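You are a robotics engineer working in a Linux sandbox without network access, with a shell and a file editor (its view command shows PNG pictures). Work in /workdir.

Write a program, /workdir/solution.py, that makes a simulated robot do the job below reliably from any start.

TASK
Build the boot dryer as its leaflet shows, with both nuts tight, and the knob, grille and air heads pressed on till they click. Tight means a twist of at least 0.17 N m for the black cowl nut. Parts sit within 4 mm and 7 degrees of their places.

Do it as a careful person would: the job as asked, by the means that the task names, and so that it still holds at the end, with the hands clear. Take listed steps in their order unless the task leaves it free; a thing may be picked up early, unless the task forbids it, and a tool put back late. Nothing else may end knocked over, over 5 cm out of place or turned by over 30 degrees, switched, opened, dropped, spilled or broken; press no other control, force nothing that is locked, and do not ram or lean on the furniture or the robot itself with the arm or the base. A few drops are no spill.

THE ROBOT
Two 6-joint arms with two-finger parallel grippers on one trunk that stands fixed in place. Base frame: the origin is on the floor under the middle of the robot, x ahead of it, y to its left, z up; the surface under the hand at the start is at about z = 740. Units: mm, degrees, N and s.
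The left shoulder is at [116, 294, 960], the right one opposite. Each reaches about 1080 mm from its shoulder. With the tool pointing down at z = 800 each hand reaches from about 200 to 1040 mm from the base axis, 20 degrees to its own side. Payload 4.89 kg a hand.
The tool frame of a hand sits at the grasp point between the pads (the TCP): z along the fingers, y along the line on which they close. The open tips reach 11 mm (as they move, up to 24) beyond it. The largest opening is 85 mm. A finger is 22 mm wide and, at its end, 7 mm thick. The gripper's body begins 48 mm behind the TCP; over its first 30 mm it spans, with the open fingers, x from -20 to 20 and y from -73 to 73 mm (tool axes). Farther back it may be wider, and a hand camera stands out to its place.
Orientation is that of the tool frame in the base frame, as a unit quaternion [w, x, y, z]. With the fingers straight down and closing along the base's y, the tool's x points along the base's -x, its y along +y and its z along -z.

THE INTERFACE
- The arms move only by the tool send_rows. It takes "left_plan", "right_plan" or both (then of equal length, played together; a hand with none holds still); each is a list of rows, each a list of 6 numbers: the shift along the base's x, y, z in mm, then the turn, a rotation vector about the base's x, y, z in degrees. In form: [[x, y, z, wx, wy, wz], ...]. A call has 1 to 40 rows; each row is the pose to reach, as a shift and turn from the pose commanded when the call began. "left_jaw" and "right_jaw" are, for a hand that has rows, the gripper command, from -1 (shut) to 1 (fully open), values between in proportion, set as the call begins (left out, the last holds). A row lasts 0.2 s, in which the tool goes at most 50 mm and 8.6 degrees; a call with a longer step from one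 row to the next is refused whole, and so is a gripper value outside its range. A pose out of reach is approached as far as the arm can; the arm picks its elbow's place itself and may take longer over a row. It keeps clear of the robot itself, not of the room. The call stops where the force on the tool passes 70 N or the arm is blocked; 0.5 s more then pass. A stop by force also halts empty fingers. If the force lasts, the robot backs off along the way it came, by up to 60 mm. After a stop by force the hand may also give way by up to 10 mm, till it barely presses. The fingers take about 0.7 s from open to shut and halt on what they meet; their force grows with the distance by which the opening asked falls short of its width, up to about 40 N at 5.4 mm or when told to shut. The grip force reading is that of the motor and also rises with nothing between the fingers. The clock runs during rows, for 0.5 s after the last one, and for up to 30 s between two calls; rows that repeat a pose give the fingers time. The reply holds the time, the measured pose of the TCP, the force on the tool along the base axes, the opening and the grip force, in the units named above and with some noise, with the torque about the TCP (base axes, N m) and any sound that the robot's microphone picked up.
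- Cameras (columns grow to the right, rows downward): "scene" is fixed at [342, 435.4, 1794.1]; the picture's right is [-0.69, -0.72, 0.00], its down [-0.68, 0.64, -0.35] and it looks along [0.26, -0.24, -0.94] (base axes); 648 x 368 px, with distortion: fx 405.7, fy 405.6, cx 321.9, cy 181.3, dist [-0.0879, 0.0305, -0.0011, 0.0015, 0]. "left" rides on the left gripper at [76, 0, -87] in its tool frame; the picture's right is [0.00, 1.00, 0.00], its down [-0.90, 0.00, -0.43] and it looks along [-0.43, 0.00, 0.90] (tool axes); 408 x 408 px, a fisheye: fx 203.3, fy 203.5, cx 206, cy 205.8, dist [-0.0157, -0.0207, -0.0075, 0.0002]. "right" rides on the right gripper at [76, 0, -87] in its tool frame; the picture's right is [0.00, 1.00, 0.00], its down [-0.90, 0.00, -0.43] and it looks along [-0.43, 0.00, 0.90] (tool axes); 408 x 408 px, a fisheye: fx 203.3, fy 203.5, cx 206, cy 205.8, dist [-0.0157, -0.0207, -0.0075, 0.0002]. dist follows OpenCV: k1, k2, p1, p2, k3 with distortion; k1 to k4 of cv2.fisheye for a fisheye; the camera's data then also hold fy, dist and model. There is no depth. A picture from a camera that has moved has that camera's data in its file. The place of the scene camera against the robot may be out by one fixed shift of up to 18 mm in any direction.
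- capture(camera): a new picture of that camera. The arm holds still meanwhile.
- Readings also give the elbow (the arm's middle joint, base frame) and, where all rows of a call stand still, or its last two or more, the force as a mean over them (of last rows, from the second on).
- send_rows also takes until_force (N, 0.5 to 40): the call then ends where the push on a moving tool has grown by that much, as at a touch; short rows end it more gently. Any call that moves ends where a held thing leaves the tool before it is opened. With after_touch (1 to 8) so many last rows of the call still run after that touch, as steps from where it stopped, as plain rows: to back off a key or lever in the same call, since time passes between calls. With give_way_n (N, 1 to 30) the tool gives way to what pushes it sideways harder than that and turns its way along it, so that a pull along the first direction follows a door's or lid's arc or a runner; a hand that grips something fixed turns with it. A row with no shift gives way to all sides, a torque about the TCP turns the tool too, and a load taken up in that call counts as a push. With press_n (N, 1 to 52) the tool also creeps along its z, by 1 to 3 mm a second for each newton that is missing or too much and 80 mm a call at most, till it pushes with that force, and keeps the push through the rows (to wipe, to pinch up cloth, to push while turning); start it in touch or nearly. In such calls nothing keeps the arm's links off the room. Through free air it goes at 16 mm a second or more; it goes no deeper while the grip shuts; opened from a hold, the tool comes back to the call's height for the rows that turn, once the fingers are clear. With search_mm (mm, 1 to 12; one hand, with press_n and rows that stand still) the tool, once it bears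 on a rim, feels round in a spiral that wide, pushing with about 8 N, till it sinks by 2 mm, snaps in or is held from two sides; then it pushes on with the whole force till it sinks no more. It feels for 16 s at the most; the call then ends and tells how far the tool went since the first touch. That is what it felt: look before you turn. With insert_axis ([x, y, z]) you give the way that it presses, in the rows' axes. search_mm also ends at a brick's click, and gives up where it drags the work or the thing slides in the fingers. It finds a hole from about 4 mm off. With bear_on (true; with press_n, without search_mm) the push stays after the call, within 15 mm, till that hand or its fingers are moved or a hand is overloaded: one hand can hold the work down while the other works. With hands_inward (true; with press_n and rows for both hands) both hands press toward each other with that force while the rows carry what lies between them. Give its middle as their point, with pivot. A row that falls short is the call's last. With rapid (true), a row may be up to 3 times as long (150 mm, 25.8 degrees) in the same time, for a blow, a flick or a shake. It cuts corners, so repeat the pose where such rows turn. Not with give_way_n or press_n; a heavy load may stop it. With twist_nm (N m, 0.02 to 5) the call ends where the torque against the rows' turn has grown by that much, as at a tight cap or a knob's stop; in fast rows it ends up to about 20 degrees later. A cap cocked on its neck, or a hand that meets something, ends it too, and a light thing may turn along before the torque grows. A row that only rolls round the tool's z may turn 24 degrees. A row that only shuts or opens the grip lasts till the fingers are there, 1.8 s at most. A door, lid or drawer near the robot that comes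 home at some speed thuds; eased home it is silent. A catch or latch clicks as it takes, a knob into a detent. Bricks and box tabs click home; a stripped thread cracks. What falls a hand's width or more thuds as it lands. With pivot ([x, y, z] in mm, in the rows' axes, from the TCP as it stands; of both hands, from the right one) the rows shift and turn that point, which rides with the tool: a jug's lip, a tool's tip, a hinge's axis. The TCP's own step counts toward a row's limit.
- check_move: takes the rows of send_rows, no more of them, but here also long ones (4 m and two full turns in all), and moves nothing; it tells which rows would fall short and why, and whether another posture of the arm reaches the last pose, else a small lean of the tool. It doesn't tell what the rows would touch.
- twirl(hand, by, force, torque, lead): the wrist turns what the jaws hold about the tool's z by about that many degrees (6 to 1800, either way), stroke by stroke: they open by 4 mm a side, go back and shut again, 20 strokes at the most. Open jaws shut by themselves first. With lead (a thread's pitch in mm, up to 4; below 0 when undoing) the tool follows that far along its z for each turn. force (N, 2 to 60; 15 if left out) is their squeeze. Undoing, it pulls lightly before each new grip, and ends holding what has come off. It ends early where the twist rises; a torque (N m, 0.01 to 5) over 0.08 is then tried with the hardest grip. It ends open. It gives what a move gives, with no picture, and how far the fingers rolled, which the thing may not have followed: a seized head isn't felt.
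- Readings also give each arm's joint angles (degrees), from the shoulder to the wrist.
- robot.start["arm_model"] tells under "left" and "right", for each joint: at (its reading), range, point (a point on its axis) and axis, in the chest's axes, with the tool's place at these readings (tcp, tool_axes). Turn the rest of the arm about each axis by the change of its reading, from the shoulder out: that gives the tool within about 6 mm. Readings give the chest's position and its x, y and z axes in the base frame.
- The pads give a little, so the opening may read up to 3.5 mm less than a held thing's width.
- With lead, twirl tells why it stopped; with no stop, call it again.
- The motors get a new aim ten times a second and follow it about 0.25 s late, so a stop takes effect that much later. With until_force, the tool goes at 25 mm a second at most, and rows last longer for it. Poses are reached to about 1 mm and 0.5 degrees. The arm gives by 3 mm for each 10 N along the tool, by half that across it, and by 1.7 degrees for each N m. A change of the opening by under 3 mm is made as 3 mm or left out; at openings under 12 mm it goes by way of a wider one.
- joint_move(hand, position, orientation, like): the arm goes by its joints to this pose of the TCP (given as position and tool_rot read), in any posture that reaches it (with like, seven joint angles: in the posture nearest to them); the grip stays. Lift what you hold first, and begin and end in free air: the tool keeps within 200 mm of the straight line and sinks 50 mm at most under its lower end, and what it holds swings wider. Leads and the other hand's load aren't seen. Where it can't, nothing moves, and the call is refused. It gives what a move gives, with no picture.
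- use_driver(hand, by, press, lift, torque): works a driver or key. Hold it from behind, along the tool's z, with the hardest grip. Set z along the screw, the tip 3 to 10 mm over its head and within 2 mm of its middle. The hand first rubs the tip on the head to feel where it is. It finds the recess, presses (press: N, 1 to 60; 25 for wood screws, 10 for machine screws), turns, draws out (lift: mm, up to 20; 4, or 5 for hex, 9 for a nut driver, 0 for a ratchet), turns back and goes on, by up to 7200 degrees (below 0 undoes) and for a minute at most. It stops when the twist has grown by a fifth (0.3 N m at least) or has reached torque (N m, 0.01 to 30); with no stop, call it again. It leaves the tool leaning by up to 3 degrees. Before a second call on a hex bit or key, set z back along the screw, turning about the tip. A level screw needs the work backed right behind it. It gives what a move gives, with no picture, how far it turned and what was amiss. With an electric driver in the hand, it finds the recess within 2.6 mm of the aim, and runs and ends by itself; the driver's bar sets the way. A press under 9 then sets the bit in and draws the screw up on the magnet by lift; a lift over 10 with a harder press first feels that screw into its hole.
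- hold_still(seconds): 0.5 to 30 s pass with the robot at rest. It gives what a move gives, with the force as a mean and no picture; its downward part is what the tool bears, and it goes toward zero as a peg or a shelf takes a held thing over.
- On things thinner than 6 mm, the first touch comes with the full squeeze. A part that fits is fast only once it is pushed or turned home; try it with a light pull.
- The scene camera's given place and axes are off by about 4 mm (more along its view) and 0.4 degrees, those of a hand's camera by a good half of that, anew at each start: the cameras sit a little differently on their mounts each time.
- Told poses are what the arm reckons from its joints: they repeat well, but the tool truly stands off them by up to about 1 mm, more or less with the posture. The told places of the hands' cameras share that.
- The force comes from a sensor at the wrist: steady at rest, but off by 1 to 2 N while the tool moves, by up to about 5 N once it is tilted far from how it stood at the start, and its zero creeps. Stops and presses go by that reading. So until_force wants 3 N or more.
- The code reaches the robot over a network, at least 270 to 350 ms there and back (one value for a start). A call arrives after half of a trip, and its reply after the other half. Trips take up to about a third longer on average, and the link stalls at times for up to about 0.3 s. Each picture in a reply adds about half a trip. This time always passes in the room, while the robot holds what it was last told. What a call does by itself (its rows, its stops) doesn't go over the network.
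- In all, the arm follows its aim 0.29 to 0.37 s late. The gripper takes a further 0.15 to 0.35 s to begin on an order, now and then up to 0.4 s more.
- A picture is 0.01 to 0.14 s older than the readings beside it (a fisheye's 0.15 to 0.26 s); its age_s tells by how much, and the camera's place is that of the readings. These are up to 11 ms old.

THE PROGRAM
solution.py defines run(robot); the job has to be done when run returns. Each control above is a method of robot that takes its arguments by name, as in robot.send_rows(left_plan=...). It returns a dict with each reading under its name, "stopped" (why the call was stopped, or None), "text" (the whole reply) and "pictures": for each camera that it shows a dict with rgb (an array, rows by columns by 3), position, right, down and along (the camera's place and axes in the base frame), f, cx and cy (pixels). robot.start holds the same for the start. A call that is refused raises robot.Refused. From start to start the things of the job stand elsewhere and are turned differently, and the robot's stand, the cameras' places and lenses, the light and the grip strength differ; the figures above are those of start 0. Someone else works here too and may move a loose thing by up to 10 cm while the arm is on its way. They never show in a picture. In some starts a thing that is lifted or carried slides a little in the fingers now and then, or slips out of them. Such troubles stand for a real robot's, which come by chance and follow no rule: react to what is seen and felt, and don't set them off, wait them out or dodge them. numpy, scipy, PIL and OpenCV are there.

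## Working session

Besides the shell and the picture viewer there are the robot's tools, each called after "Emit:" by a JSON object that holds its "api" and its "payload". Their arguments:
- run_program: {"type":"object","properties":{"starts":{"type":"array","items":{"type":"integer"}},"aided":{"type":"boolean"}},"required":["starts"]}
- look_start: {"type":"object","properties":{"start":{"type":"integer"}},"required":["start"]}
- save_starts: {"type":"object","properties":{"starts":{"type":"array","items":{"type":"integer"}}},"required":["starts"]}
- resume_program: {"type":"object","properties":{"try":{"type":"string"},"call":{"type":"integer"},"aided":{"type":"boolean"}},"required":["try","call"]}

Start 0 reads:
time: 0.0
left_position: [463.4, 451.3, 1040.9]
left_tool_rot: [-0.001, 0.0, 1.0, 0.0]
left_wrist_force: [0.0, 0.0, 0.0]
left_moment: [0.0, 0.0, 0.0]
left_finger_gap: 85.1
left_gripper_force: 0.0
left_joint angles: [-23.8, -13.5, 0.0, 116.8, 103.2, 90.0, -23.7]
left_elbow: [-28.2, 374.1, 1373.0]
right_position: [560.2, -28.1, 1016.0]
right_tool_rot: [0.002, -0.001, 1.0, 0.0]
right_wrist_force: [0.0, 0.0, 0.0]
right_moment: [0.0, 0.0, 0.0]
right_finger_gap: 85.1
right_gripper_force: 0.1
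right_joint angles: [25.9, 19.6, 0.0, 85.6, 105.4, 90.0, 25.8]
right_elbow: [185.1, -351.2, 1360.2]
chest position: [-0.1, 0.0, 960.0]
chest axes: [[1.0, 0.0, 0.0], [0.0, 1.0, 0.0], [0.0, 0.0, 1.0]]
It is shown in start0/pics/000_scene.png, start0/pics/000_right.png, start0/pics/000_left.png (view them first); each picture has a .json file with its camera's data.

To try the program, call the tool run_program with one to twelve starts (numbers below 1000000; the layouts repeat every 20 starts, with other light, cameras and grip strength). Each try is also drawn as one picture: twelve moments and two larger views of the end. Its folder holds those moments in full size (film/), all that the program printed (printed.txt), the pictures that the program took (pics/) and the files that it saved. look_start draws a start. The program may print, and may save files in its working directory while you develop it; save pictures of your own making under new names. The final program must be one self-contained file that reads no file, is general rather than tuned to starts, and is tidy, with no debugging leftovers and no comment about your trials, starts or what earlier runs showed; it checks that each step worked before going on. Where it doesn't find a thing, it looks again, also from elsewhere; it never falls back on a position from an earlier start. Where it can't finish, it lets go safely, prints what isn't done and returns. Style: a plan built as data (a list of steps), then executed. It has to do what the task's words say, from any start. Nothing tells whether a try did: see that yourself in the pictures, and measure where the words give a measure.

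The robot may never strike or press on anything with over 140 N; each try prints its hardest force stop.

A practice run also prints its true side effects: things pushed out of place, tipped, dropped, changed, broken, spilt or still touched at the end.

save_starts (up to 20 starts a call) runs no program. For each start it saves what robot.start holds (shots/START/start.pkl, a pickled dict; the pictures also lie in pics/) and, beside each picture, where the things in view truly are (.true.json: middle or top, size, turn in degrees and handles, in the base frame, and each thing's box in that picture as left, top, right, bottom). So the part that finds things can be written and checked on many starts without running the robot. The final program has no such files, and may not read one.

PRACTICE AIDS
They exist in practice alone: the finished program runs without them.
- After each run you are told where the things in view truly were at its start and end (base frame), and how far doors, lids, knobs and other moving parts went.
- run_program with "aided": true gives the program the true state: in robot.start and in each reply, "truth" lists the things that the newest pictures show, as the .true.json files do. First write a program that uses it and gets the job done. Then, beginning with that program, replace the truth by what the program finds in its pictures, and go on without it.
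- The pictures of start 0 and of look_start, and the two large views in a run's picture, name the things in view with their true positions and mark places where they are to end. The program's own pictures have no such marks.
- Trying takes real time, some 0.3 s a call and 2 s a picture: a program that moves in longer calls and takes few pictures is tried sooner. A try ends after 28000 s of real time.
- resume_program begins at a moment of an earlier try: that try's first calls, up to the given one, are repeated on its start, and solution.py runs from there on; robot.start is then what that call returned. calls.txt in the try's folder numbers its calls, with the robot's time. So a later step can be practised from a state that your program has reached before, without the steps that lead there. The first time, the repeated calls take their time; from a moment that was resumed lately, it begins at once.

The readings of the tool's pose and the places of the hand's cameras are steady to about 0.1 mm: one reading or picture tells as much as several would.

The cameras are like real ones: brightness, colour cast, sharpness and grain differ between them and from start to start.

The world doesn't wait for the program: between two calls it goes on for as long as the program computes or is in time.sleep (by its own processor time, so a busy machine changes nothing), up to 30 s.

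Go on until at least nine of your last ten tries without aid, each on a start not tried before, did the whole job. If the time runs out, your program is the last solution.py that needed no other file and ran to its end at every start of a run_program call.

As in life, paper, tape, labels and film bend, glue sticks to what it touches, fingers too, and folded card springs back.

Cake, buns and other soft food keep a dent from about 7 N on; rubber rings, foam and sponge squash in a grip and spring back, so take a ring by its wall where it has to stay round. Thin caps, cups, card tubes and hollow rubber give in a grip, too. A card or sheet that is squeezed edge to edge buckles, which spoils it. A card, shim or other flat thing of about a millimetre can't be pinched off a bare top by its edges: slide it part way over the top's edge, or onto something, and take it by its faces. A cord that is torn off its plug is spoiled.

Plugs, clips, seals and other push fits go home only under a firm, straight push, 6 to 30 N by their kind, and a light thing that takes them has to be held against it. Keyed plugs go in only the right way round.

```bash
cd /workdir; ls -laR . | head -60; nproc; free -g; python3 -c "import cv2, numpy, scipy; print(cv2.__version__, numpy.__version__, scipy.__version__)"
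```

```text
.:
total 16
drwxr-xr-x  4 agent agent 4096 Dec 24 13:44 .
drwxr-xr-x 22 root  root  4096 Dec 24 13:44 ..
drwxr-xr-x  2 agent agent 4096 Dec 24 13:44 pics
drwxr-xr-x  3 agent agent 4096 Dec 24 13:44 start0

./pics:
total 8
drwxr-xr-x 2 agent agent 4096 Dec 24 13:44 .
drwxr-xr-x 4 agent agent 4096 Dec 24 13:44 ..

./start0:
total 12
drwxr-xr-x 3 agent agent 4096 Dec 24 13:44 .
drwxr-xr-x 4 agent agent 4096 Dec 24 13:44 ..
drwxr-xr-x 2 agent agent 4096 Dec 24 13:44 pics

./start0/pics:
total 824
drwxr-xr-x 2 agent agent   4096 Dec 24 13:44 .
drwxr-xr-x 3 agent agent   4096 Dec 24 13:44 ..
-rw-r--r-- 1 agent agent    270 Jan  1  1970 000_left.json
-rw-r--r-- 1 agent agent 235873 Jan  1  1970 000_left.png
-rw-r--r-- 1 agent agent    270 Jan  1  1970 000_right.json
-rw-r--r-- 1 agent agent 248656 Jan  1  1970 000_right.png
-rw-r--r-- 1 agent agent    275 Jan  1  1970 000_scene.json
-rw-r--r-- 1 agent agent 334486 Jan  1  1970 000_scene.png
2
               total        used        free      shared  buff/cache   available
Mem:               3           0           3           0           0           3
Swap:              0           0           0
4.12.0 2.3.5 1.16.1
```

View /workdir/start0/pics/000_scene.png

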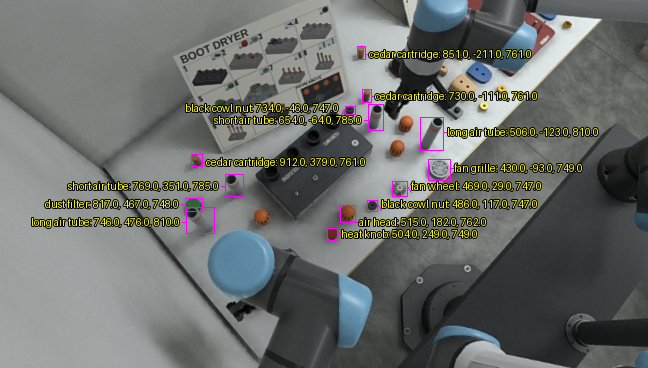

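View /workdir/start0/pics/000_right.png

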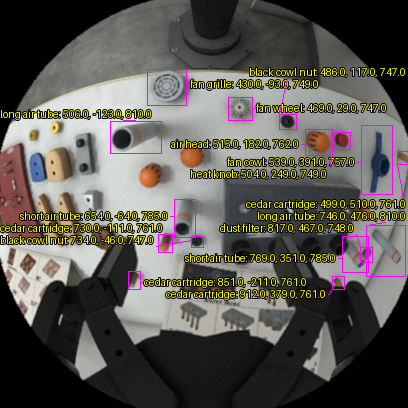

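View /workdir/start0/pics/000_left.png

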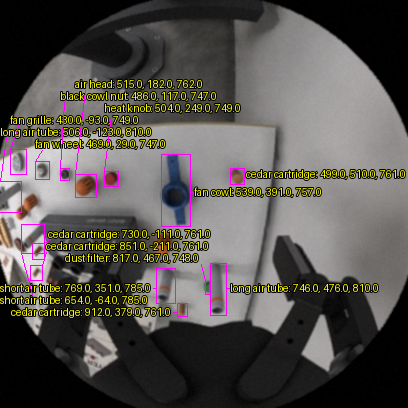

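Emit:
{"api": "save_starts", "payload": {"starts": [0,1,2,3,4,5,6,7,8,9,10,11,12,13,14,15,16,17,18,19]}}

```text
shots/0: start.pkl, pics/000_scene.true.json, pics/000_right.true.json, pics/000_left.true.json
shots/1: start.pkl, pics/000_scene.true.json, pics/000_right.true.json, pics/000_left.true.json
shots/2: start.pkl, pics/000_scene.true.json, pics/000_right.true.json, pics/000_left.true.json
shots/3: start.pkl, pics/000_scene.true.json, pics/000_right.true.json, pics/000_left.true.json
shots/4: start.pkl, pics/000_scene.true.json, pics/000_right.true.json, pics/000_left.true.json
shots/5: start.pkl, pics/000_scene.true.json, pics/000_right.true.json, pics/000_left.true.json
shots/6: start.pkl, pics/000_scene.true.json, pics/000_right.true.json, pics/000_left.true.json
shots/7: start.pkl, pics/000_scene.true.json, pics/000_right.true.json, pics/000_left.true.json
shots/8: start.pkl, pics/000_scene.true.json, pics/000_right.true.json, pics/000_left.true.json
shots/9: start.pkl, pics/000_scene.true.json, pics/000_right.true.json, pics/000_left.true.json
shots/10: start.pkl, pics/000_scene.true.json, pics/000_right.true.json, pics/000_left.true.json
shots/11: start.pkl, pics/000_scene.true.json, pics/000_right.true.json, pics/000_left.true.json
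shots/12: start.pkl, pics/000_scene.true.json, pics/000_right.true.json, pics/000_left.true.json
shots/13: start.pkl, pics/000_scene.true.json, pics/000_right.true.json, pics/000_left.true.json
shots/14: start.pkl, pics/000_scene.true.json, pics/000_right.true.json, pics/000_left.true.json
shots/15: start.pkl, pics/000_scene.true.json, pics/000_right.true.json, pics/000_left.true.json
shots/16: start.pkl, pics/000_scene.true.json, pics/000_right.true.json, pics/000_left.true.json
shots/17: start.pkl, pics/000_scene.true.json, pics/000_right.true.json, pics/000_left.true.json
shots/18: start.pkl, pics/000_scene.true.json, pics/000_right.true.json, pics/000_left.true.json
shots/19: start.pkl, pics/000_scene.true.json, pics/000_right.true.json, pics/000_left.true.json
```

```bash
cd /workdir; cat start0/pics/*.json; ls -R shots | head -30; pip list 2>/dev/null
```

```text
{"position": [387.9, 451.9, 1128.5], "right": [-0.0008, 1.0, -0.001], "down": [0.903, 0.0012, 0.4296], "along": [0.4296, -0.0006, -0.903], "f": 203.3, "cx": 206.0, "cy": 205.8, "fy": 203.5, "dist": [-0.0157, -0.0207, -0.0075, 0.0002], "model": "fisheye", "age_s": 0.213}{"position": [484.0, -28.1, 1103.3], "right": [-0.0017, 1.0, 0.0002], "down": [0.9007, 0.0015, 0.4343], "along": [0.4343, 0.001, -0.9007], "f": 203.3, "cx": 206.0, "cy": 205.8, "fy": 203.5, "dist": [-0.0157, -0.0207, -0.0075, 0.0002], "model": "fisheye", "age_s": 0.184}{"position": [342.0, 435.4, 1794.1], "right": [-0.6889, -0.7248, 0.0], "down": [-0.6778, 0.6443, -0.3542], "along": [0.2567, -0.244, -0.9352], "f": 405.7, "cx": 321.9, "cy": 181.3, "fy": 405.6, "dist": [-0.0879, 0.0305, -0.0011, 0.0015, 0], "model": "radial", "age_s": 0.076}shots:
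0
1
10
11
12
13
14
15
16
17
18
19
2
3
4
5
6
7
8
9

shots/0:
pics
start.pkl

shots/0/pics:
000_left.json
000_left.png
000_left.true.json
```

```bash
cd /workdir; ls shots/0/pics; python3 -c "
import json,pickle
d=pickle.load(open('shots/0/start.pkl','rb'))
for k,v in d.items():
    if k=='pictures':
        for c,p in v.items(): print(c,{a:(b if a!='rgb' else b.shape) for a,b in p.items()})
    else: print(k,v)
"; cat shots/0/pics/000_scene.true.json
```

```text
000_left.json
000_left.png
000_left.true.json
000_right.json
000_right.png
000_right.true.json
000_scene.json
000_scene.png
000_scene.true.json
stopped None
text time: 0.0
left_position: [463.4, 451.3, 1040.9]
left_tool_rot: [-0.001, 0.0, 1.0, 0.0]
left_wrist_force: [0.0, 0.0, 0.0]
left_moment: [0.0, 0.0, 0.0]
left_finger_gap: 85.1
left_gripper_force: 0.0
left_joint angles: [-23.8, -13.5, 0.0, 116.8, 103.2, 90.0, -23.7]
left_elbow: [-28.2, 374.1, 1373.0]
right_position: [560.2, -28.1, 1016.0]
right_tool_rot: [0.002, -0.001, 1.0, 0.0]
right_wrist_force: [0.0, 0.0, 0.0]
right_moment: [0.0, 0.0, 0.0]
right_finger_gap: 85.1
right_gripper_force: 0.1
right_joint angles: [25.9, 19.6, 0.0, 85.6, 105.4, 90.0, 25.8]
right_elbow: [185.1, -351.2, 1360.2]
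chest position: [-0.1, 0.0, 960.0]
chest axes: [[1.0, 0.0, 0.0], [0.0, 1.0, 0.0], [0.0, 0.0, 1.0]]
time 0.0
left_position [463.4, 451.3, 1040.9]
left_tool_rot [-0.001, 0.0, 1.0, 0.0]
left_wrist_force [0.0, 0.0, 0.0]
left_moment [0.0, 0.0, 0.0]
left_finger_gap 85.1
left_gripper_force 0.0
left_joint angles [-23.8, -13.5, 0.0, 116.8, 103.2, 90.0, -23.7]
left_elbow [-28.2, 374.1, 1373.0]
right_position [560.2, -28.1, 1016.0]
right_tool_rot [0.002, -0.001, 1.0, 0.0]
right_wrist_force [0.0, 0.0, 0.0]
right_moment [0.0, 0.0, 0.0]
right_finger_gap 85.1
right_gripper_force 0.1
right_joint angles [25.9, 19.6, 0.0, 85.6, 105.4, 90.0, 25.8]
right_elbow [185.1, -351.2, 1360.2]
chest position [-0.1, 0.0, 960.0]
chest axes [[1.0, 0.0, 0.0], [0.0, 1.0, 0.0], [0.0, 0.0, 1.0]]
scene {'position': array([ 342. ,  435.4, 1794.1]), 'right': array([-0.6889, -0.7248,  0.    ]), 'down': array([-0.6778,  0.6443, -0.3542]), 'along': array([ 0.2567, -0.244 , -0.9352]), 'f': 405.7, 'cx': 321.9, 'cy': 181.3, 'fy': 405.6, 'dist': array([-0.0879,  0.0305, -0.0011,  0.0015,  0.    ]), 'model': 'radial', 'age_s': 0.076, 'rgb': (368, 648, 3)}
right {'position': array([ 484. ,  -28.1, 1103.3]), 'right': array([-1.7e-03,  1.0e+00,  2.0e-04]), 'down': array([0.9007, 0.0015, 0.4343]), 'along': array([ 0.4343,  0.001 , -0.9007]), 'f': 203.3, 'cx': 206.0, 'cy': 205.8, 'fy': 203.5, 'dist': array([-0.0157, -0.0207, -0.0075,  0.0002]), 'model': 'fisheye', 'age_s': 0.184, 'rgb': (408, 408, 3)}
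left {'position': array([ 387.9,  451.9, 1128.5]), 'right': array([-8.e-04,  1.e+00, -1.e-03]), 'down': array([0.903 , 0.0012, 0.4296]), 'along': array([ 4.296e-01, -6.000e-04, -9.030e-01]), 'f': 203.3, 'cx': 206.0, 'cy': 205.8, 'fy': 203.5, 'dist': array([-0.0157, -0.0207, -0.0075,  0.0002]), 'model': 'fisheye', 'age_s': 0.213, 'rgb': (408, 408, 3)}
arm_model {'left': {'at': [-23.76, -13.52, 0.0, 116.83, 103.22, 90.01, -23.72], 'range': [[-170.0, 170.0], [-95.0, 112.0], [0.0, 0.0], [2.0, 164.0], [-66.0, 273.0], [-170.0, 170.0], [-175.0, 175.0]], 'point': [[60.0, 420.0, 0.0], [115.6, 293.7, 0.0], [115.6, 293.7, 0.0], [-28.1, 373.6, 413.2], [321.0, 527.2, 323.0], [372.2, 411.0, 323.0], [463.6, 451.2, 222.8]], 'axis': [[0.0, 0.0, -1.0], [-0.4029, 0.9152, 0.0], [0.0, 0.0, 0.0], [-0.4029, 0.9152, 0.0], [0.4029, -0.9152, 0.0], [0.9152, 0.4029, -0.0016], [0.0015, 0.0005, 1.0]], 'slides': [False, False, False, False, False, False, False], 'tcp': [463.3, 451.2, 80.7], 'tool_axes': [[-1.0, -0.0006, 0.0015], [-0.0006, 1.0, -0.0005], [-0.0015, -0.0005, -1.0]]}, 'right': {'at': [25.94, 19.58, 0.0, 85.59, 105.35, 90.05, 25.83], 'range': [[-170.0, 170.0], [-95.0, 112.0], [0.0, 0.0], [2.0, 164.0], [-66.0, 273.0], [-170.0, 170.0], [-175.0, 175.0]], 'point': [[60.0, -420.0, 0.0], [-0.4, -295.9, 0.0], [-0.4, -295.9, 0.0], [185.0, -351.4, 400.4], [525.2, -185.9, 297.9], [469.7, -71.7, 297.9], [559.9, -27.9, 198.2]], 'axis': [[0.0, 0.0, 1.0], [-0.4374, 0.8993, 0.0], [0.0, 0.0, 0.0], [-0.4374, 0.8993, 0.0], [0.4374, -0.8993, 0.0], [-0.8993, -0.4374, -0.0033], [0.0033, 0.0007, -1.0]], 'slides': [False, False, False, False, False, False, False], 'tcp': [560.4, -27.8, 56.2], 'tool_axes': [[-1.0, -0.0019, -0.0033], [-0.0019, 1.0, 0.0007], [0.0033, 0.0007, -1.0]]}}
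{"time_s": 0.0, "things": [{"name": "fan wheel", "centre": [469.0, 29.0, 747.0], "size": [38.0, 38.0, 14.0], "yaw": -73.0, "tilt": 0, "foot_top_z": [740.0, 754.0], "box": [392, 181, 407, 196]}, {"name": "fan cowl", "centre": [539.0, 391.0, 757.0], "size": [156.0, 58.0, 34.0], "yaw": 4.0, "tilt": 0, "foot_top_z": [740.0, 774.0]}, {"name": "dust filter", "centre": [817.0, 467.0, 748.0], "size": [41.0, 41.0, 16.0], "yaw": 79.0, "tilt": 0, "foot_top_z": [740.0, 756.0], "box": [185, 198, 202, 211]}, {"name": "cedar cartridge", "centre": [499.0, 510.0, 761.0], "size": [20.0, 20.0, 42.0], "yaw": 33.0, "tilt": 0, "foot_top_z": [740.0, 782.0]}, {"name": "long air tube", "centre": [746.0, 476.0, 810.0], "size": [30.0, 30.0, 140.0], "yaw": -175.0, "tilt": 0, "foot_top_z": [740.0, 880.0], "box": [186, 207, 214, 233]}, {"name": "cedar cartridge", "centre": [851.0, -211.0, 761.0], "size": [20.0, 20.0, 42.0], "yaw": -33.0, "tilt": 0, "foot_top_z": [740.0, 782.0], "box": [357, 46, 365, 59]}, {"name": "long air tube", "centre": [506.0, -123.0, 810.0], "size": [30.0, 30.0, 140.0], "yaw": -129.0, "tilt": 0, "foot_top_z": [740.0, 880.0], "box": [420, 117, 443, 150]}, {"name": "cedar cartridge", "centre": [912.0, 379.0, 761.0], "size": [20.0, 20.0, 42.0], "yaw": 115.0, "tilt": 0, "foot_top_z": [740.0, 782.0], "box": [191, 154, 202, 166]}, {"name": "short air tube", "centre": [769.0, 351.0, 785.0], "size": [30.0, 30.0, 90.0], "yaw": 112.0, "tilt": 0, "foot_top_z": [740.0, 830.0], "box": [225, 174, 243, 196]}, {"name": "cedar cartridge", "centre": [730.0, -111.0, 761.0], "size": [20.0, 20.0, 42.0], "yaw": -101.0, "tilt": 0, "foot_top_z": [740.0, 782.0], "box": [362, 89, 371, 102]}, {"name": "short air tube", "centre": [654.0, -64.0, 785.0], "size": [30.0, 30.0, 90.0], "yaw": 167.0, "tilt": 0,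 "foot_top_z": [740.0, 830.0], "box": [368, 104, 383, 130]}, {"name": "fan grille", "centre": [430.0, -93.0, 749.0], "size": [58.0, 58.0, 18.0], "yaw": -112.0, "tilt": 0, "foot_top_z": [740.0, 758.0], "box": [428, 159, 450, 180]}, {"name": "heat knob", "centre": [504.0, 249.0, 749.0], "size": [28.0, 28.0, 18.0], "yaw": 53.0, "tilt": 0, "foot_top_z": [740.0, 758.0], "box": [327, 228, 337, 240]}, {"name": "black cowl nut", "centre": [486.0, 117.0, 747.0], "size": [25.0, 25.0, 14.0], "yaw": 89.0, "tilt": 0, "foot_top_z": [740.0, 754.0], "box": [367, 200, 377, 211]}, {"name": "black cowl nut", "centre": [734.0, -46.0, 747.0], "size": [25.0, 25.0, 14.0], "yaw": 54.0, "tilt": 0, "foot_top_z": [740.0, 754.0], "box": [345, 106, 355, 114]}, {"name": "air head", "centre": [515.0, 182.0, 762.0], "size": [39.0, 39.0, 44.0], "yaw": -162.0, "tilt": 0, "foot_top_z": [740.0, 784.0], "box": [340, 205, 355, 222]}]}
```

```bash
cd /workdir; python3 -c "
import cv2,numpy as np
for k in range(5):
    ims=[cv2.imread(f'shots/{i}/pics/000_scene.png') for i in range(4*k,4*k+4)]
    m=np.vstack([np.hstack(ims[:2]),np.hstack(ims[2:])])
    cv2.imwrite(f'/tmp/m{k}.png',m)
im=cv2.imread('shots/0/pics/000_scene.png')
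cv2.imwrite('/tmp/s0.png',cv2.resize(im[0:260,150:520],None,fx=4,fy=4,interpolation=cv2.INTER_CUBIC))
"; which gcc g++ clang cc; python3 -V; python3 -c "help('modules')" 2>/dev/null | head -120
```

```text
Python 3.13.15

Please wait a moment while I gather a list of all available modules...

OpenGL              _stat               fcntl               readline
PIL                 _statistics         filecmp             reprlib
__future__          _string             fileinput           resource
__hello__           _strptime           fnmatch             rlcompleter
__phello__          _struct             fractions           robot_link
_abc                _suggestions        fsspec              runpy
_aix_support        _symtable           ftplib              sched
_android_support    _sysconfig          functools           scipy
_apple_support      _sysconfigdata__linux_x86_64-linux-gnu gc                  secrets
_ast                _testbuffer         genericpath         select
_asyncio            _testcapi           getopt              selectors
_bisect             _testclinic         getpass             shelve
_blake2             _testclinic_limited gettext             shlex
_bz2                _testexternalinspection glfw                shutil
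_codecs             _testimportmultiple glob                signal
_codecs_cn          _testinternalcapi   graphlib            site
_codecs_hk          _testlimitedcapi    grp                 smtplib
_codecs_iso2022     _testmultiphase     gzip                socket
_codecs_jp          _testsinglephase    hashlib             socketserver
_codecs_kr          _thread             heapq               sqlite3
_codecs_tw          _threading_local    hmac                sre_compile
_collections        _tokenize           html                sre_constants
_collections_abc    _tracemalloc        http                sre_parse
_colorize           _typing             idlelib             ssl
_compat_pickle      _uuid               imaplib             stat
_compression        _warnings           importlib           statistics
_contextvars        _weakref            importlib_resources string
_csv                _weakrefset         inspect             stringprep
_ctypes             _xxtestfuzz         io                  struct
_ctypes_test        _zoneinfo           ipaddress           subprocess
_curses             abc                 itertools           symtable
_curses_panel       absl                json                sys
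_datetime           antigravity         keyword             sysconfig
_dbm                argparse            linecache           syslog
_decimal            array               locale              tabnanny
_elementtree        ast                 logging             tarfile
_functools          asyncio             lzma                tempfile
_gdbm               atexit              mailbox             termios
_hashlib            base64              marshal             test
_heapq              bdb                 math                textwrap
_imp                binascii            mimetypes           this
_interpchannels     bisect              mmap                threading
_interpqueues       builtins            modulefinder        time
_interpreters       bz2                 mujoco              timeit
_io                 cProfile            multiprocessing     tkinter
_ios_support        calendar            netrc               token
_json               cmath               ntpath              tokenize
_locale             cmd                 nturl2path          tomllib
_lsprof             code                numbers             trace
_lzma               codecs              numpy               traceback
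_markupbase         codeop              opcode              tracemalloc
_md5                collections         operator            tty
_multibytecodec     colorsys            optparse            turtle
_multiprocessing    compileall          os                  turtledemo
_opcode             concurrent          pathlib             types
_opcode_metadata    configparser        pdb                 typing
_operator           contextlib          pickle              typing_extensions
_osx_support        contextvars         pickletools         unicodedata
_pickle             copy                pkgutil             unittest
_posixshmem         copyreg             platform            urllib
_posixsubprocess    csv                 plistlib            uuid
_py_abc             ctypes              poplib              venv
_pydatetime         curses              posix               warnings
_pydecimal          cv2                 posixpath           wave
_pyio               dataclasses         pprint              weakref
_pylong             datetime            profile             webbrowser
_pyrepl             dbm                 pstats              wsgiref
_queue              decimal             pty                 xml
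_random             difflib             pwd                 xmlrpc
_sha1               dis                 py_compile          xxlimited
_sha2               doctest             pyclbr              xxlimited_35
_sha3               email               pydoc               xxsubtype
_signal             encodings           pydoc_data          zipapp
_sitebuiltins       ensurepip           pyexpat             zipfile
_socket             enum                queue               zipimport
_sqlite3            errno               quopri              zipp
_sre                etils               random              zlib
_ssl                faulthandler        re                  zoneinfo

Enter any module name to get more help.  Or, type "modules spam" to search
for modules whose name or summary contain the string "spam".
which: no gcc in (/usr/local/sbin:/usr/local/bin:/usr/sbin:/usr/bin:/sbin:/bin)
which: no g++ in (/usr/local/sbin:/usr/local/bin:/usr/sbin:/usr/bin:/sbin:/bin)
which: no clang in (/usr/local/sbin:/usr/local/bin:/usr/sbin:/usr/bin:/sbin:/bin)
which: no cc in (/usr/local/sbin:/usr/local/bin:/usr/sbin:/usr/bin:/sbin:/bin)
```

View /tmp/s0.png

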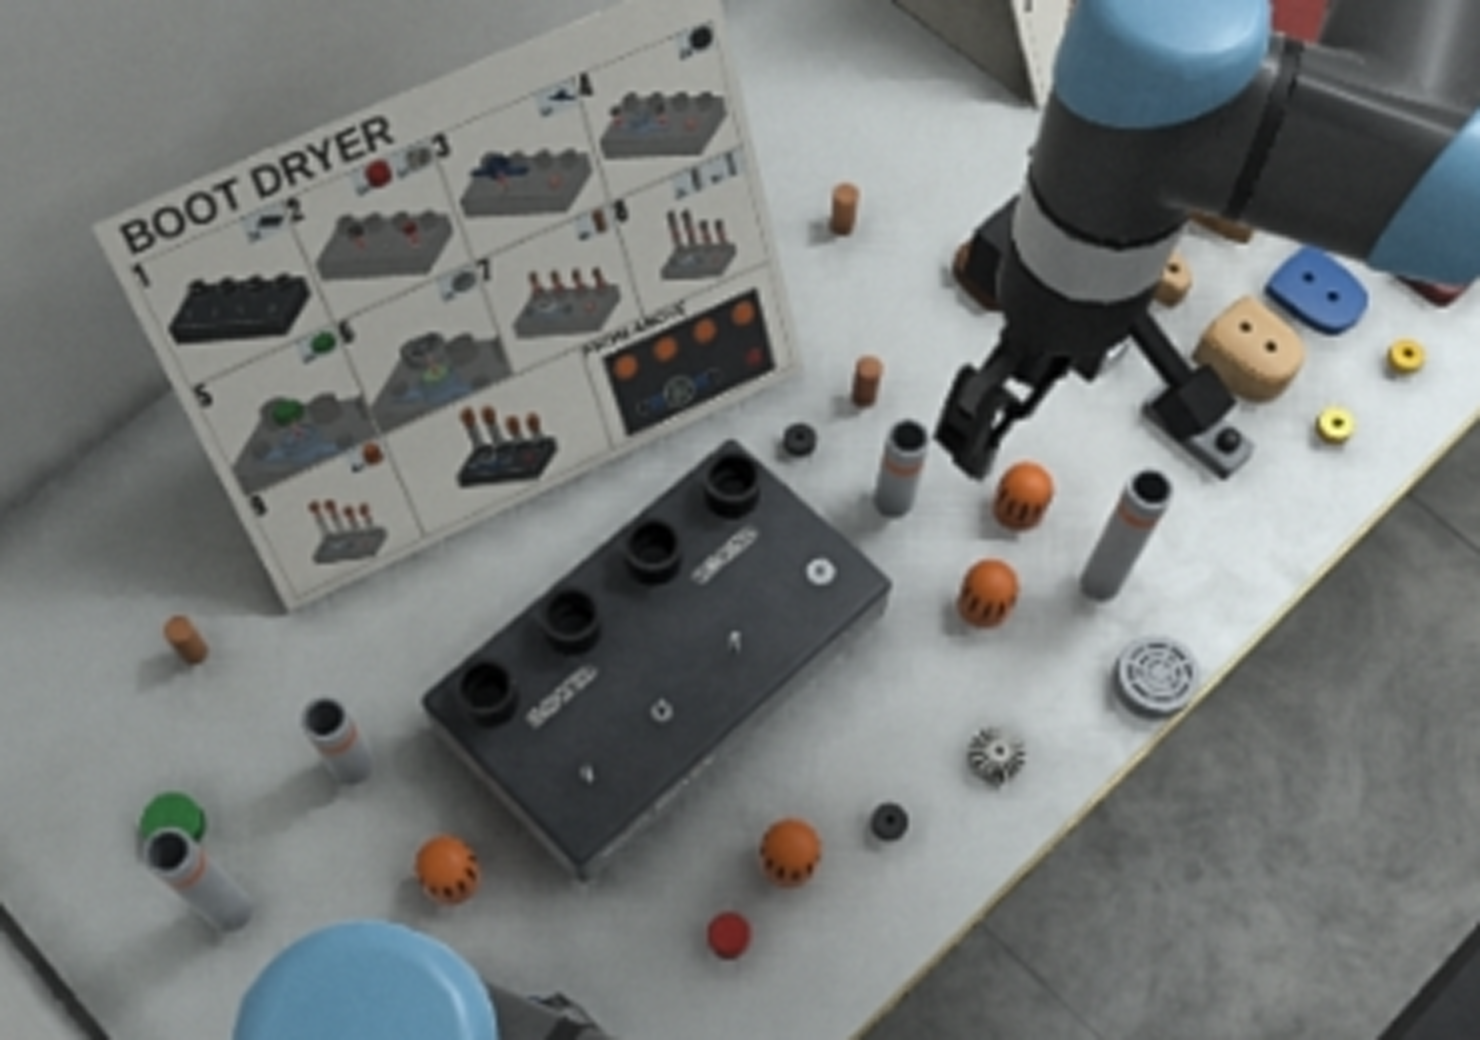

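View /tmp/m0.png

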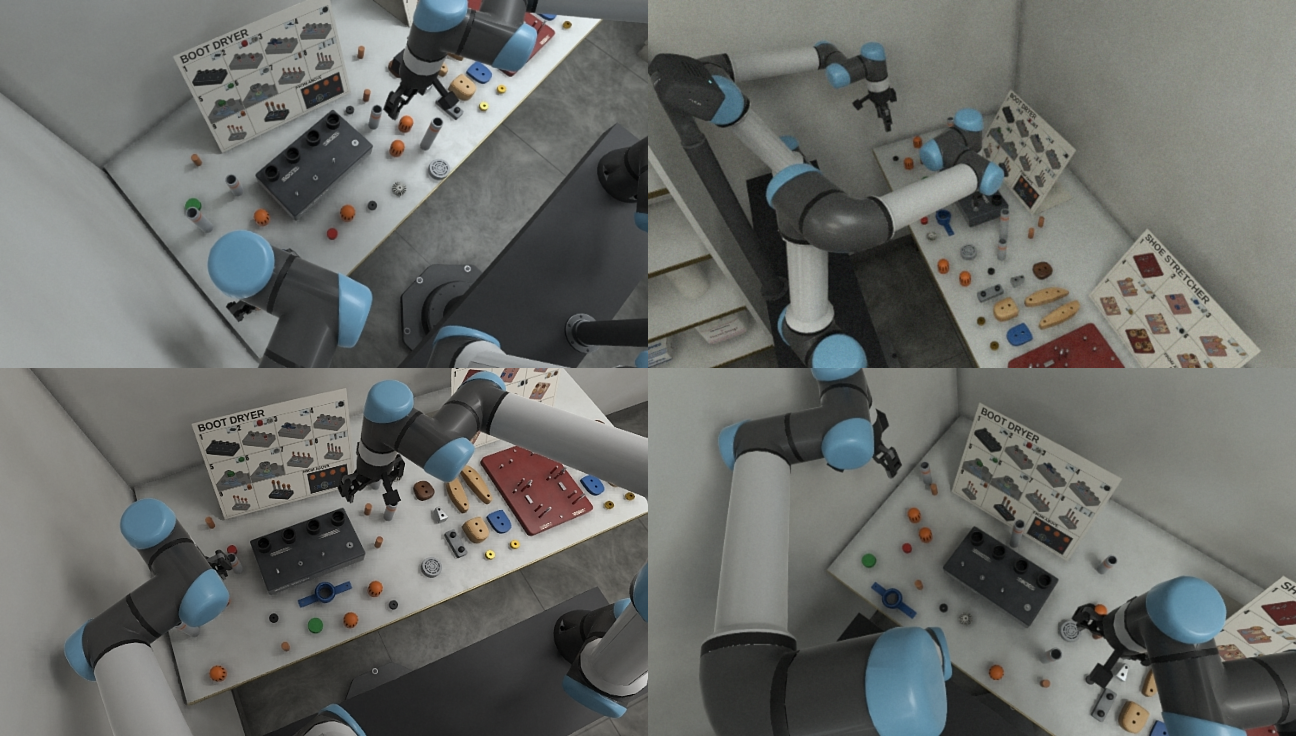

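View /tmp/m1.png

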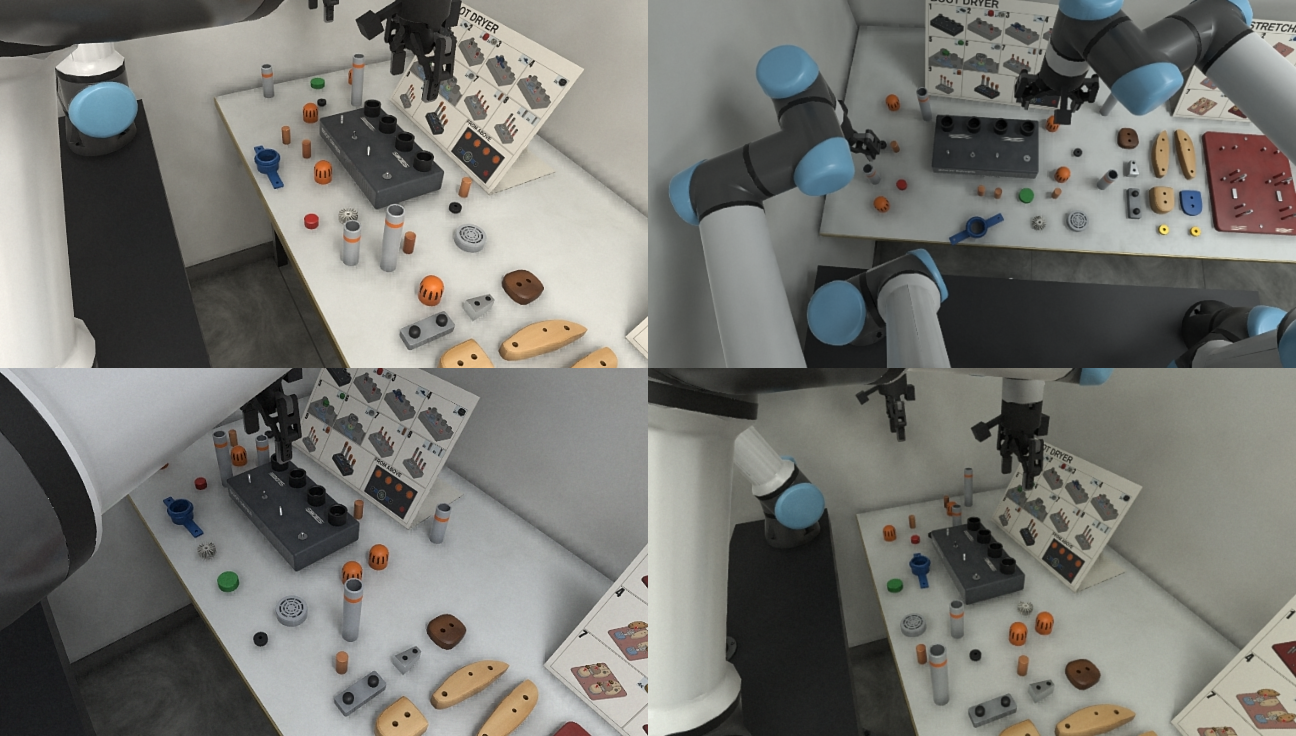

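View /tmp/m2.png

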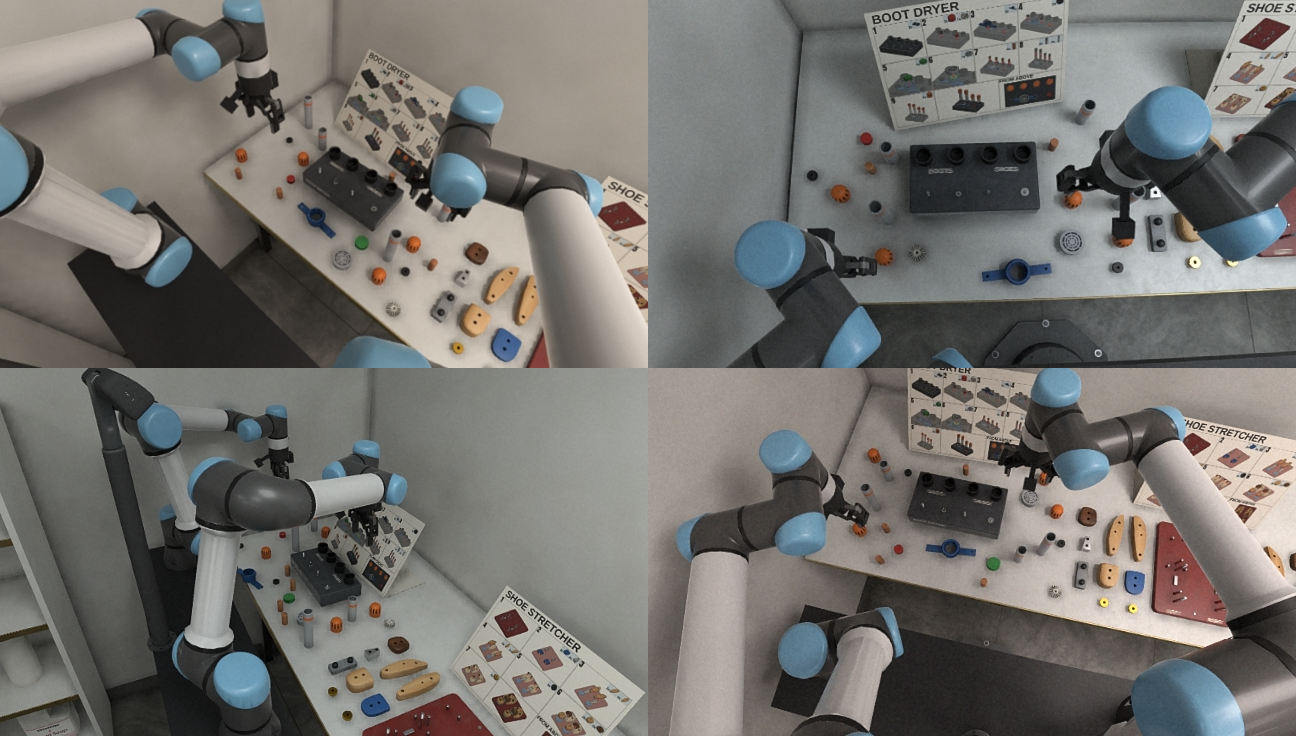

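View /tmp/m3.png

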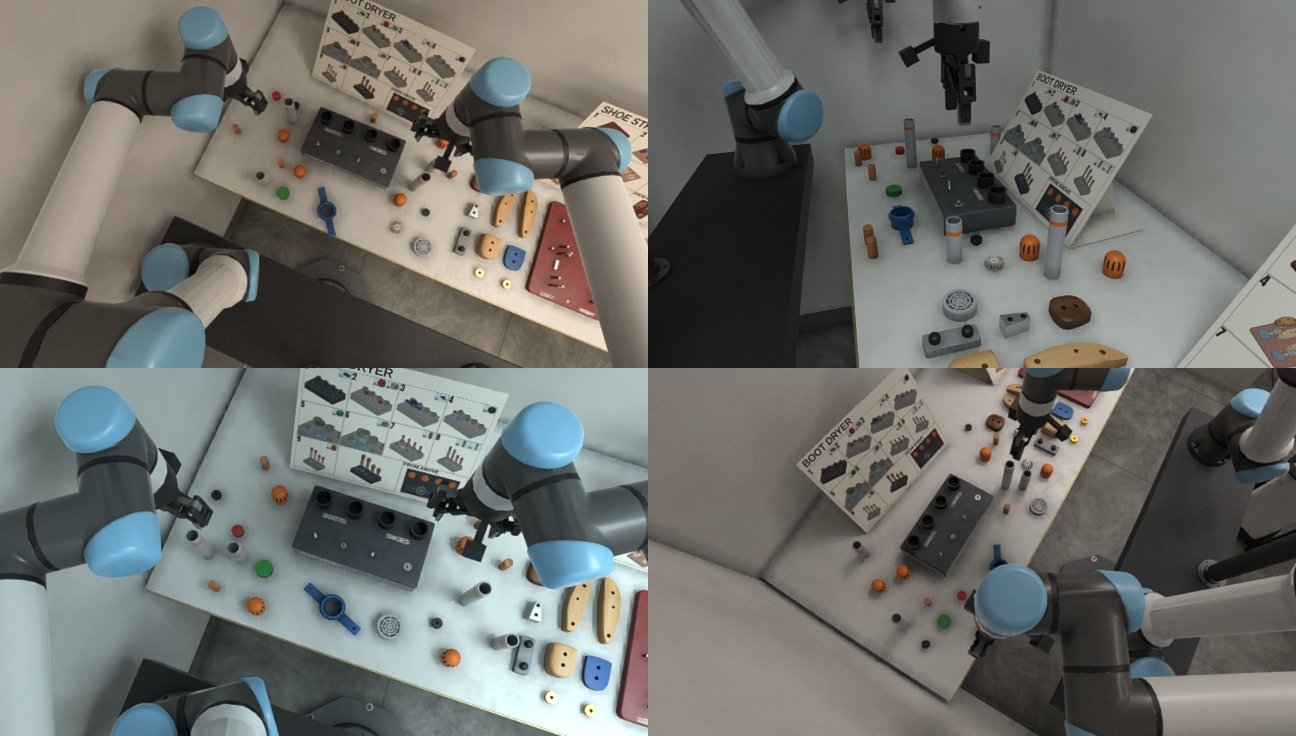

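View /tmp/m4.png

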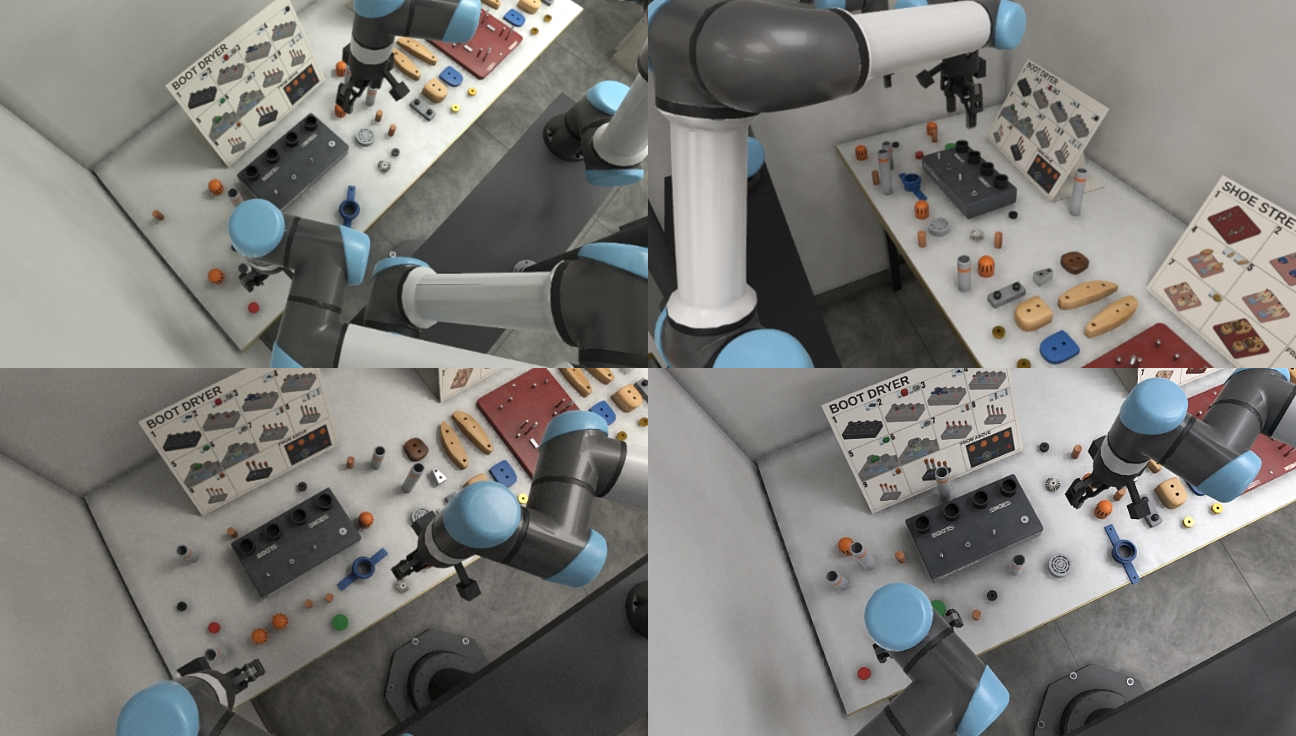

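```bash
cd /workdir; python3 -c "
import json,pickle,numpy as np
for s in range(20):
    d=pickle.load(open(f'shots/{s}/start.pkl','rb'))
    T={}
    for c in ['scene','left','right']:
        for t in json.load(open(f'shots/{s}/pics/000_{c}.true.json'))['things']:
            T[(t['name'],tuple(t['centre']))]=t
    print(s,len(T),'L',d['left_position'],'R',d['right_position'],d['chest position'],'cam',d['pictures']['scene']['position'], np.round(d['arm_model']['left']['point'][0]), d['pictures']['scene']['rgb'].shape,d['pictures']['left']['rgb'].shape)
    c=np.array([k[1] for k in T]); print('    ',c.min(0),c.max(0), sorted(set(t['foot_top_z'][0] for t in T.values())), set(t['tilt'] for t in T.values()))
    if s<1: print(sorted(set(k[0] for k in T)))
"
```

```text
0 16 L [463.4, 451.3, 1040.9] R [560.2, -28.1, 1016.0] [-0.1, 0.0, 960.0] cam [ 342.   435.4 1794.1] [ 60. 420.   0.] (368, 648, 3) (408, 408, 3)
     [ 430. -211.  747.] [912. 510. 810.] [740.0] {0}
['air head', 'black cowl nut', 'cedar cartridge', 'dust filter', 'fan cowl', 'fan grille', 'fan wheel', 'heat knob', 'long air tube', 'short air tube']
1 16 L [424.8, 366.0, 1033.6] R [556.2, -71.4, 1019.1] [0.0, 0.0, 960.0] cam [ 147.5 -948.8 2051.3] [ 60. 420.   0.] (368, 648, 3) (408, 408, 3)
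     [ 455. -195.  747.] [880. 475. 810.] [740.0] {0}
2 16 L [497.4, 413.6, 1004.6] R [560.8, -2.2, 1020.4] [-0.0, 0.3, 960.0] cam [ 180.   266.5 1787.5] [ 60. 420.   0.] (368, 648, 3) (408, 408, 3)
     [ 342. -208.  747.] [768. 520. 810.] [740.0] {0}
3 16 L [445.0, 639.7, 1082.5] R [385.4, 44.1, 1098.4] [-0.1, -0.2, 960.0] cam [ 177.   199.5 1790.9] [ 60. 420.   0.] (368, 648, 3) (408, 408, 3)
     [247. -57. 747.] [670. 671. 810.] [740.0] {0}
4 16 L [597.3, 406.9, 1006.9] R [559.5, -39.7, 1055.6] [-0.1, -0.1, 960.1] cam [ 190.2 -552.3 1405.8] [ 60. 420.   0.] (368, 648, 3) (408, 408, 3)
     [ 392. -135.  747.] [739. 531. 810.] [740.0] {0}
5 16 L [362.4, 427.6, 1059.7] R [472.9, 35.9, 1103.2] [-0.1, -0.1, 959.9] cam [  79.1  169.2 1779.9] [ 60. 420.   0.] (368, 648, 3) (408, 408, 3)
     [ 293. -202.  747.] [673. 455. 810.] [740.0] {0}
6 16 L [358.7, 431.1, 1105.7] R [558.1, 50.9, 1067.2] [0.0, 0.1, 960.1] cam [ 291.8 -452.  1438.8] [ 60. 420.   0.] (368, 648, 3) (408, 408, 3)
     [ 460. -163.  747.] [891. 531. 810.] [740.0] {0}
7 16 L [396.1, 396.2, 1061.0] R [560.2, 15.6, 1054.5] [0.0, -0.1, 959.9] cam [ 217.8 -579.5 1354. ] [ 60. 420.   0.] (368, 648, 3) (408, 408, 3)
     [ 300. -211.  747.] [647. 518. 810.] [740.0] {0}
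8 16 L [454.3, 328.3, 1055.0] R [548.4, -116.4, 1007.4] [-0.1, 0.1, 960.2] cam [  77.2 -203.  1630.2] [ 60. 420.   0.] (368, 648, 3) (408, 408, 3)
     [ 396. -183.  747.] [757. 529. 810.] [740.0] {0}
9 16 L [357.8, 487.2, 1002.4] R [470.9, 54.9, 1077.8] [0.0, 0.1, 960.0] cam [ 301.2  262.4 1792.1] [ 60. 420.   0.] (368, 648, 3) (408, 408, 3)
     [361. -86. 747.] [725. 633. 810.] [740.0] {0}
10 16 L [470.7, 442.8, 1024.9] R [558.6, -50.2, 1036.0] [-0.1, -0.0, 959.9] cam [  -69.7 -1109.3  1785.8] [ 60. 420.   0.] (368, 648, 3) (408, 408, 3)
     [ 269. -166.  747.] [639. 513. 810.] [740.0] {0}
11 16 L [366.4, 424.6, 1022.0] R [560.2, 20.7, 1050.7] [-0.1, -0.1, 960.1] cam [ 124.2   72.  1774.8] [ 60. 420.   0.] (368, 648, 3) (408, 408, 3)
     [ 347. -146.  747.] [707. 524. 810.] [740.0] {0}
12 16 L [483.4, 429.5, 1029.0] R [559.6, -35.0, 1062.7] [0.1, 0.1, 960.0] cam [ 235.1  100.2 1790.5] [ 60. 420.   0.] (368, 648, 3) (408, 408, 3)
     [ 360. -167.  747.] [697. 517. 810.] [740.0] {0}
13 16 L [378.8, 524.0, 1090.6] R [472.4, 44.9, 1014.6] [-0.1, -0.0, 960.0] cam [ 288.7 -641.9 1245.7] [ 60. 420.   0.] (368, 648, 3) (408, 408, 3)
     [ 292. -149.  747.] [696. 597. 810.] [740.0] {0}
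14 16 L [413.1, 497.2, 1075.5] R [558.4, 43.9, 1062.9] [-0.1, 0.1, 959.9] cam [ 240.2  185.8 1784.4] [ 60. 420.   0.] (368, 648, 3) (408, 408, 3)
     [ 349. -156.  747.] [784. 566. 810.] [740.0] {0}
15 16 L [412.4, 476.6, 1103.9] R [559.7, 32.1, 1005.4] [-0.0, 0.0, 960.0] cam [ 421.7  549.4 1769.7] [ 60. 420.   0.] (368, 648, 3) (408, 408, 3)
     [435. -99. 747.] [851. 590. 810.] [740.0] {0}
16 16 L [346.8, 441.3, 1009.1] R [468.6, 70.8, 1085.4] [0.1, -0.1, 960.1] cam [ 183.1  478.1 1810. ] [ 60. 420.   0.] (368, 648, 3) (408, 408, 3)
     [ 358. -122.  747.] [727. 575. 810.] [740.0] {0}
17 16 L [529.5, 396.6, 1021.3] R [560.3, -26.0, 1075.7] [0.0, 0.1, 960.1] cam [ 123.9 -831.4 1530.8] [ 60. 420.   0.] (368, 648, 3) (408, 408, 3)
     [ 444. -198.  747.] [868. 476. 810.] [740.0] {0}
18 16 L [453.6, 488.4, 1096.0] R [467.4, 81.0, 1046.1] [0.2, -0.0, 960.0] cam [ 448.8  315.6 1776.3] [ 60. 420.   0.] (368, 648, 3) (408, 408, 3)
     [443. -82. 747.] [804. 583. 810.] [740.0] {0}
19 16 L [450.8, 406.3, 1010.0] R [559.8, -0.3, 1016.2] [-0.1, 0.0, 960.0] cam [ 345.5  367.9 1809.2] [ 60. 420.   0.] (368, 648, 3) (408, 408, 3)
     [ 470. -168.  747.] [805. 568. 810.] [740.0] {0}
```

Emit:
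{"api": "look_start", "payload": {"start": 4}}

```text
time: 0.0
left_position: [597.3, 406.9, 1006.9]
left_tool_rot: [0.0, -0.001, 1.0, 0.0]
left_wrist_force: [0.0, 0.0, 0.0]
left_moment: [0.0, 0.0, 0.0]
left_finger_gap: 85.2
left_gripper_force: 0.0
left_joint angles: [-13.0, 7.0, 0.0, 102.8, 109.8, 90.0, -13.0]
left_elbow: [112.1, 425.0, 1382.0]
right_position: [559.5, -39.7, 1055.6]
right_tool_rot: [0.001, 0.0, 1.0, 0.0]
right_wrist_force: [0.0, 0.0, 0.0]
right_moment: [0.0, 0.0, 0.0]
right_finger_gap: 85.2
right_gripper_force: 0.0
right_joint angles: [25.0, 17.4, 0.0, 82.5, 100.0, 90.1, 25.0]
right_elbow: [173.1, -360.0, 1365.0]
chest position: [-0.1, -0.1, 960.1]
chest axes: [[1.0, 0.0, 0.0], [0.0, 1.0, 0.0], [0.0, 0.0, 1.0]]
pictures: runs/002_start4/pics/000_scene.png, runs/002_start4/pics/000_right.png, runs/002_start4/pics/000_left.png
```

View /workdir/runs/002_start4/pics/000_scene.png

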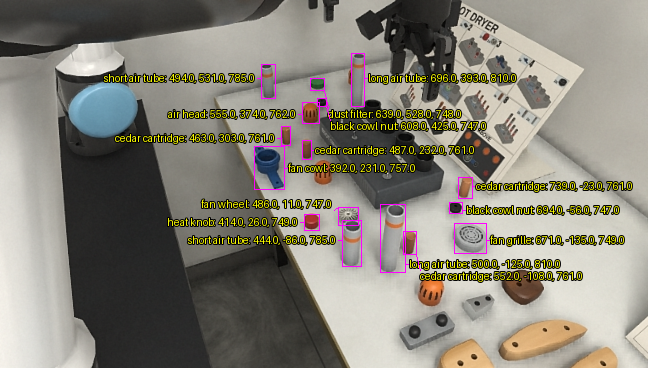

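```bash
cd /workdir; python3 -c "
import cv2,numpy as np
ims=[cv2.imread(f'shots/{i}/pics/000_{c}.png') for i in range(0,6) for c in ['left','right']]
m=np.vstack([np.hstack(ims[4*k:4*k+4]) for k in range(3)])
cv2.imwrite('/tmp/h.png',m)
"; ls runs/*
```

```text
pics
```

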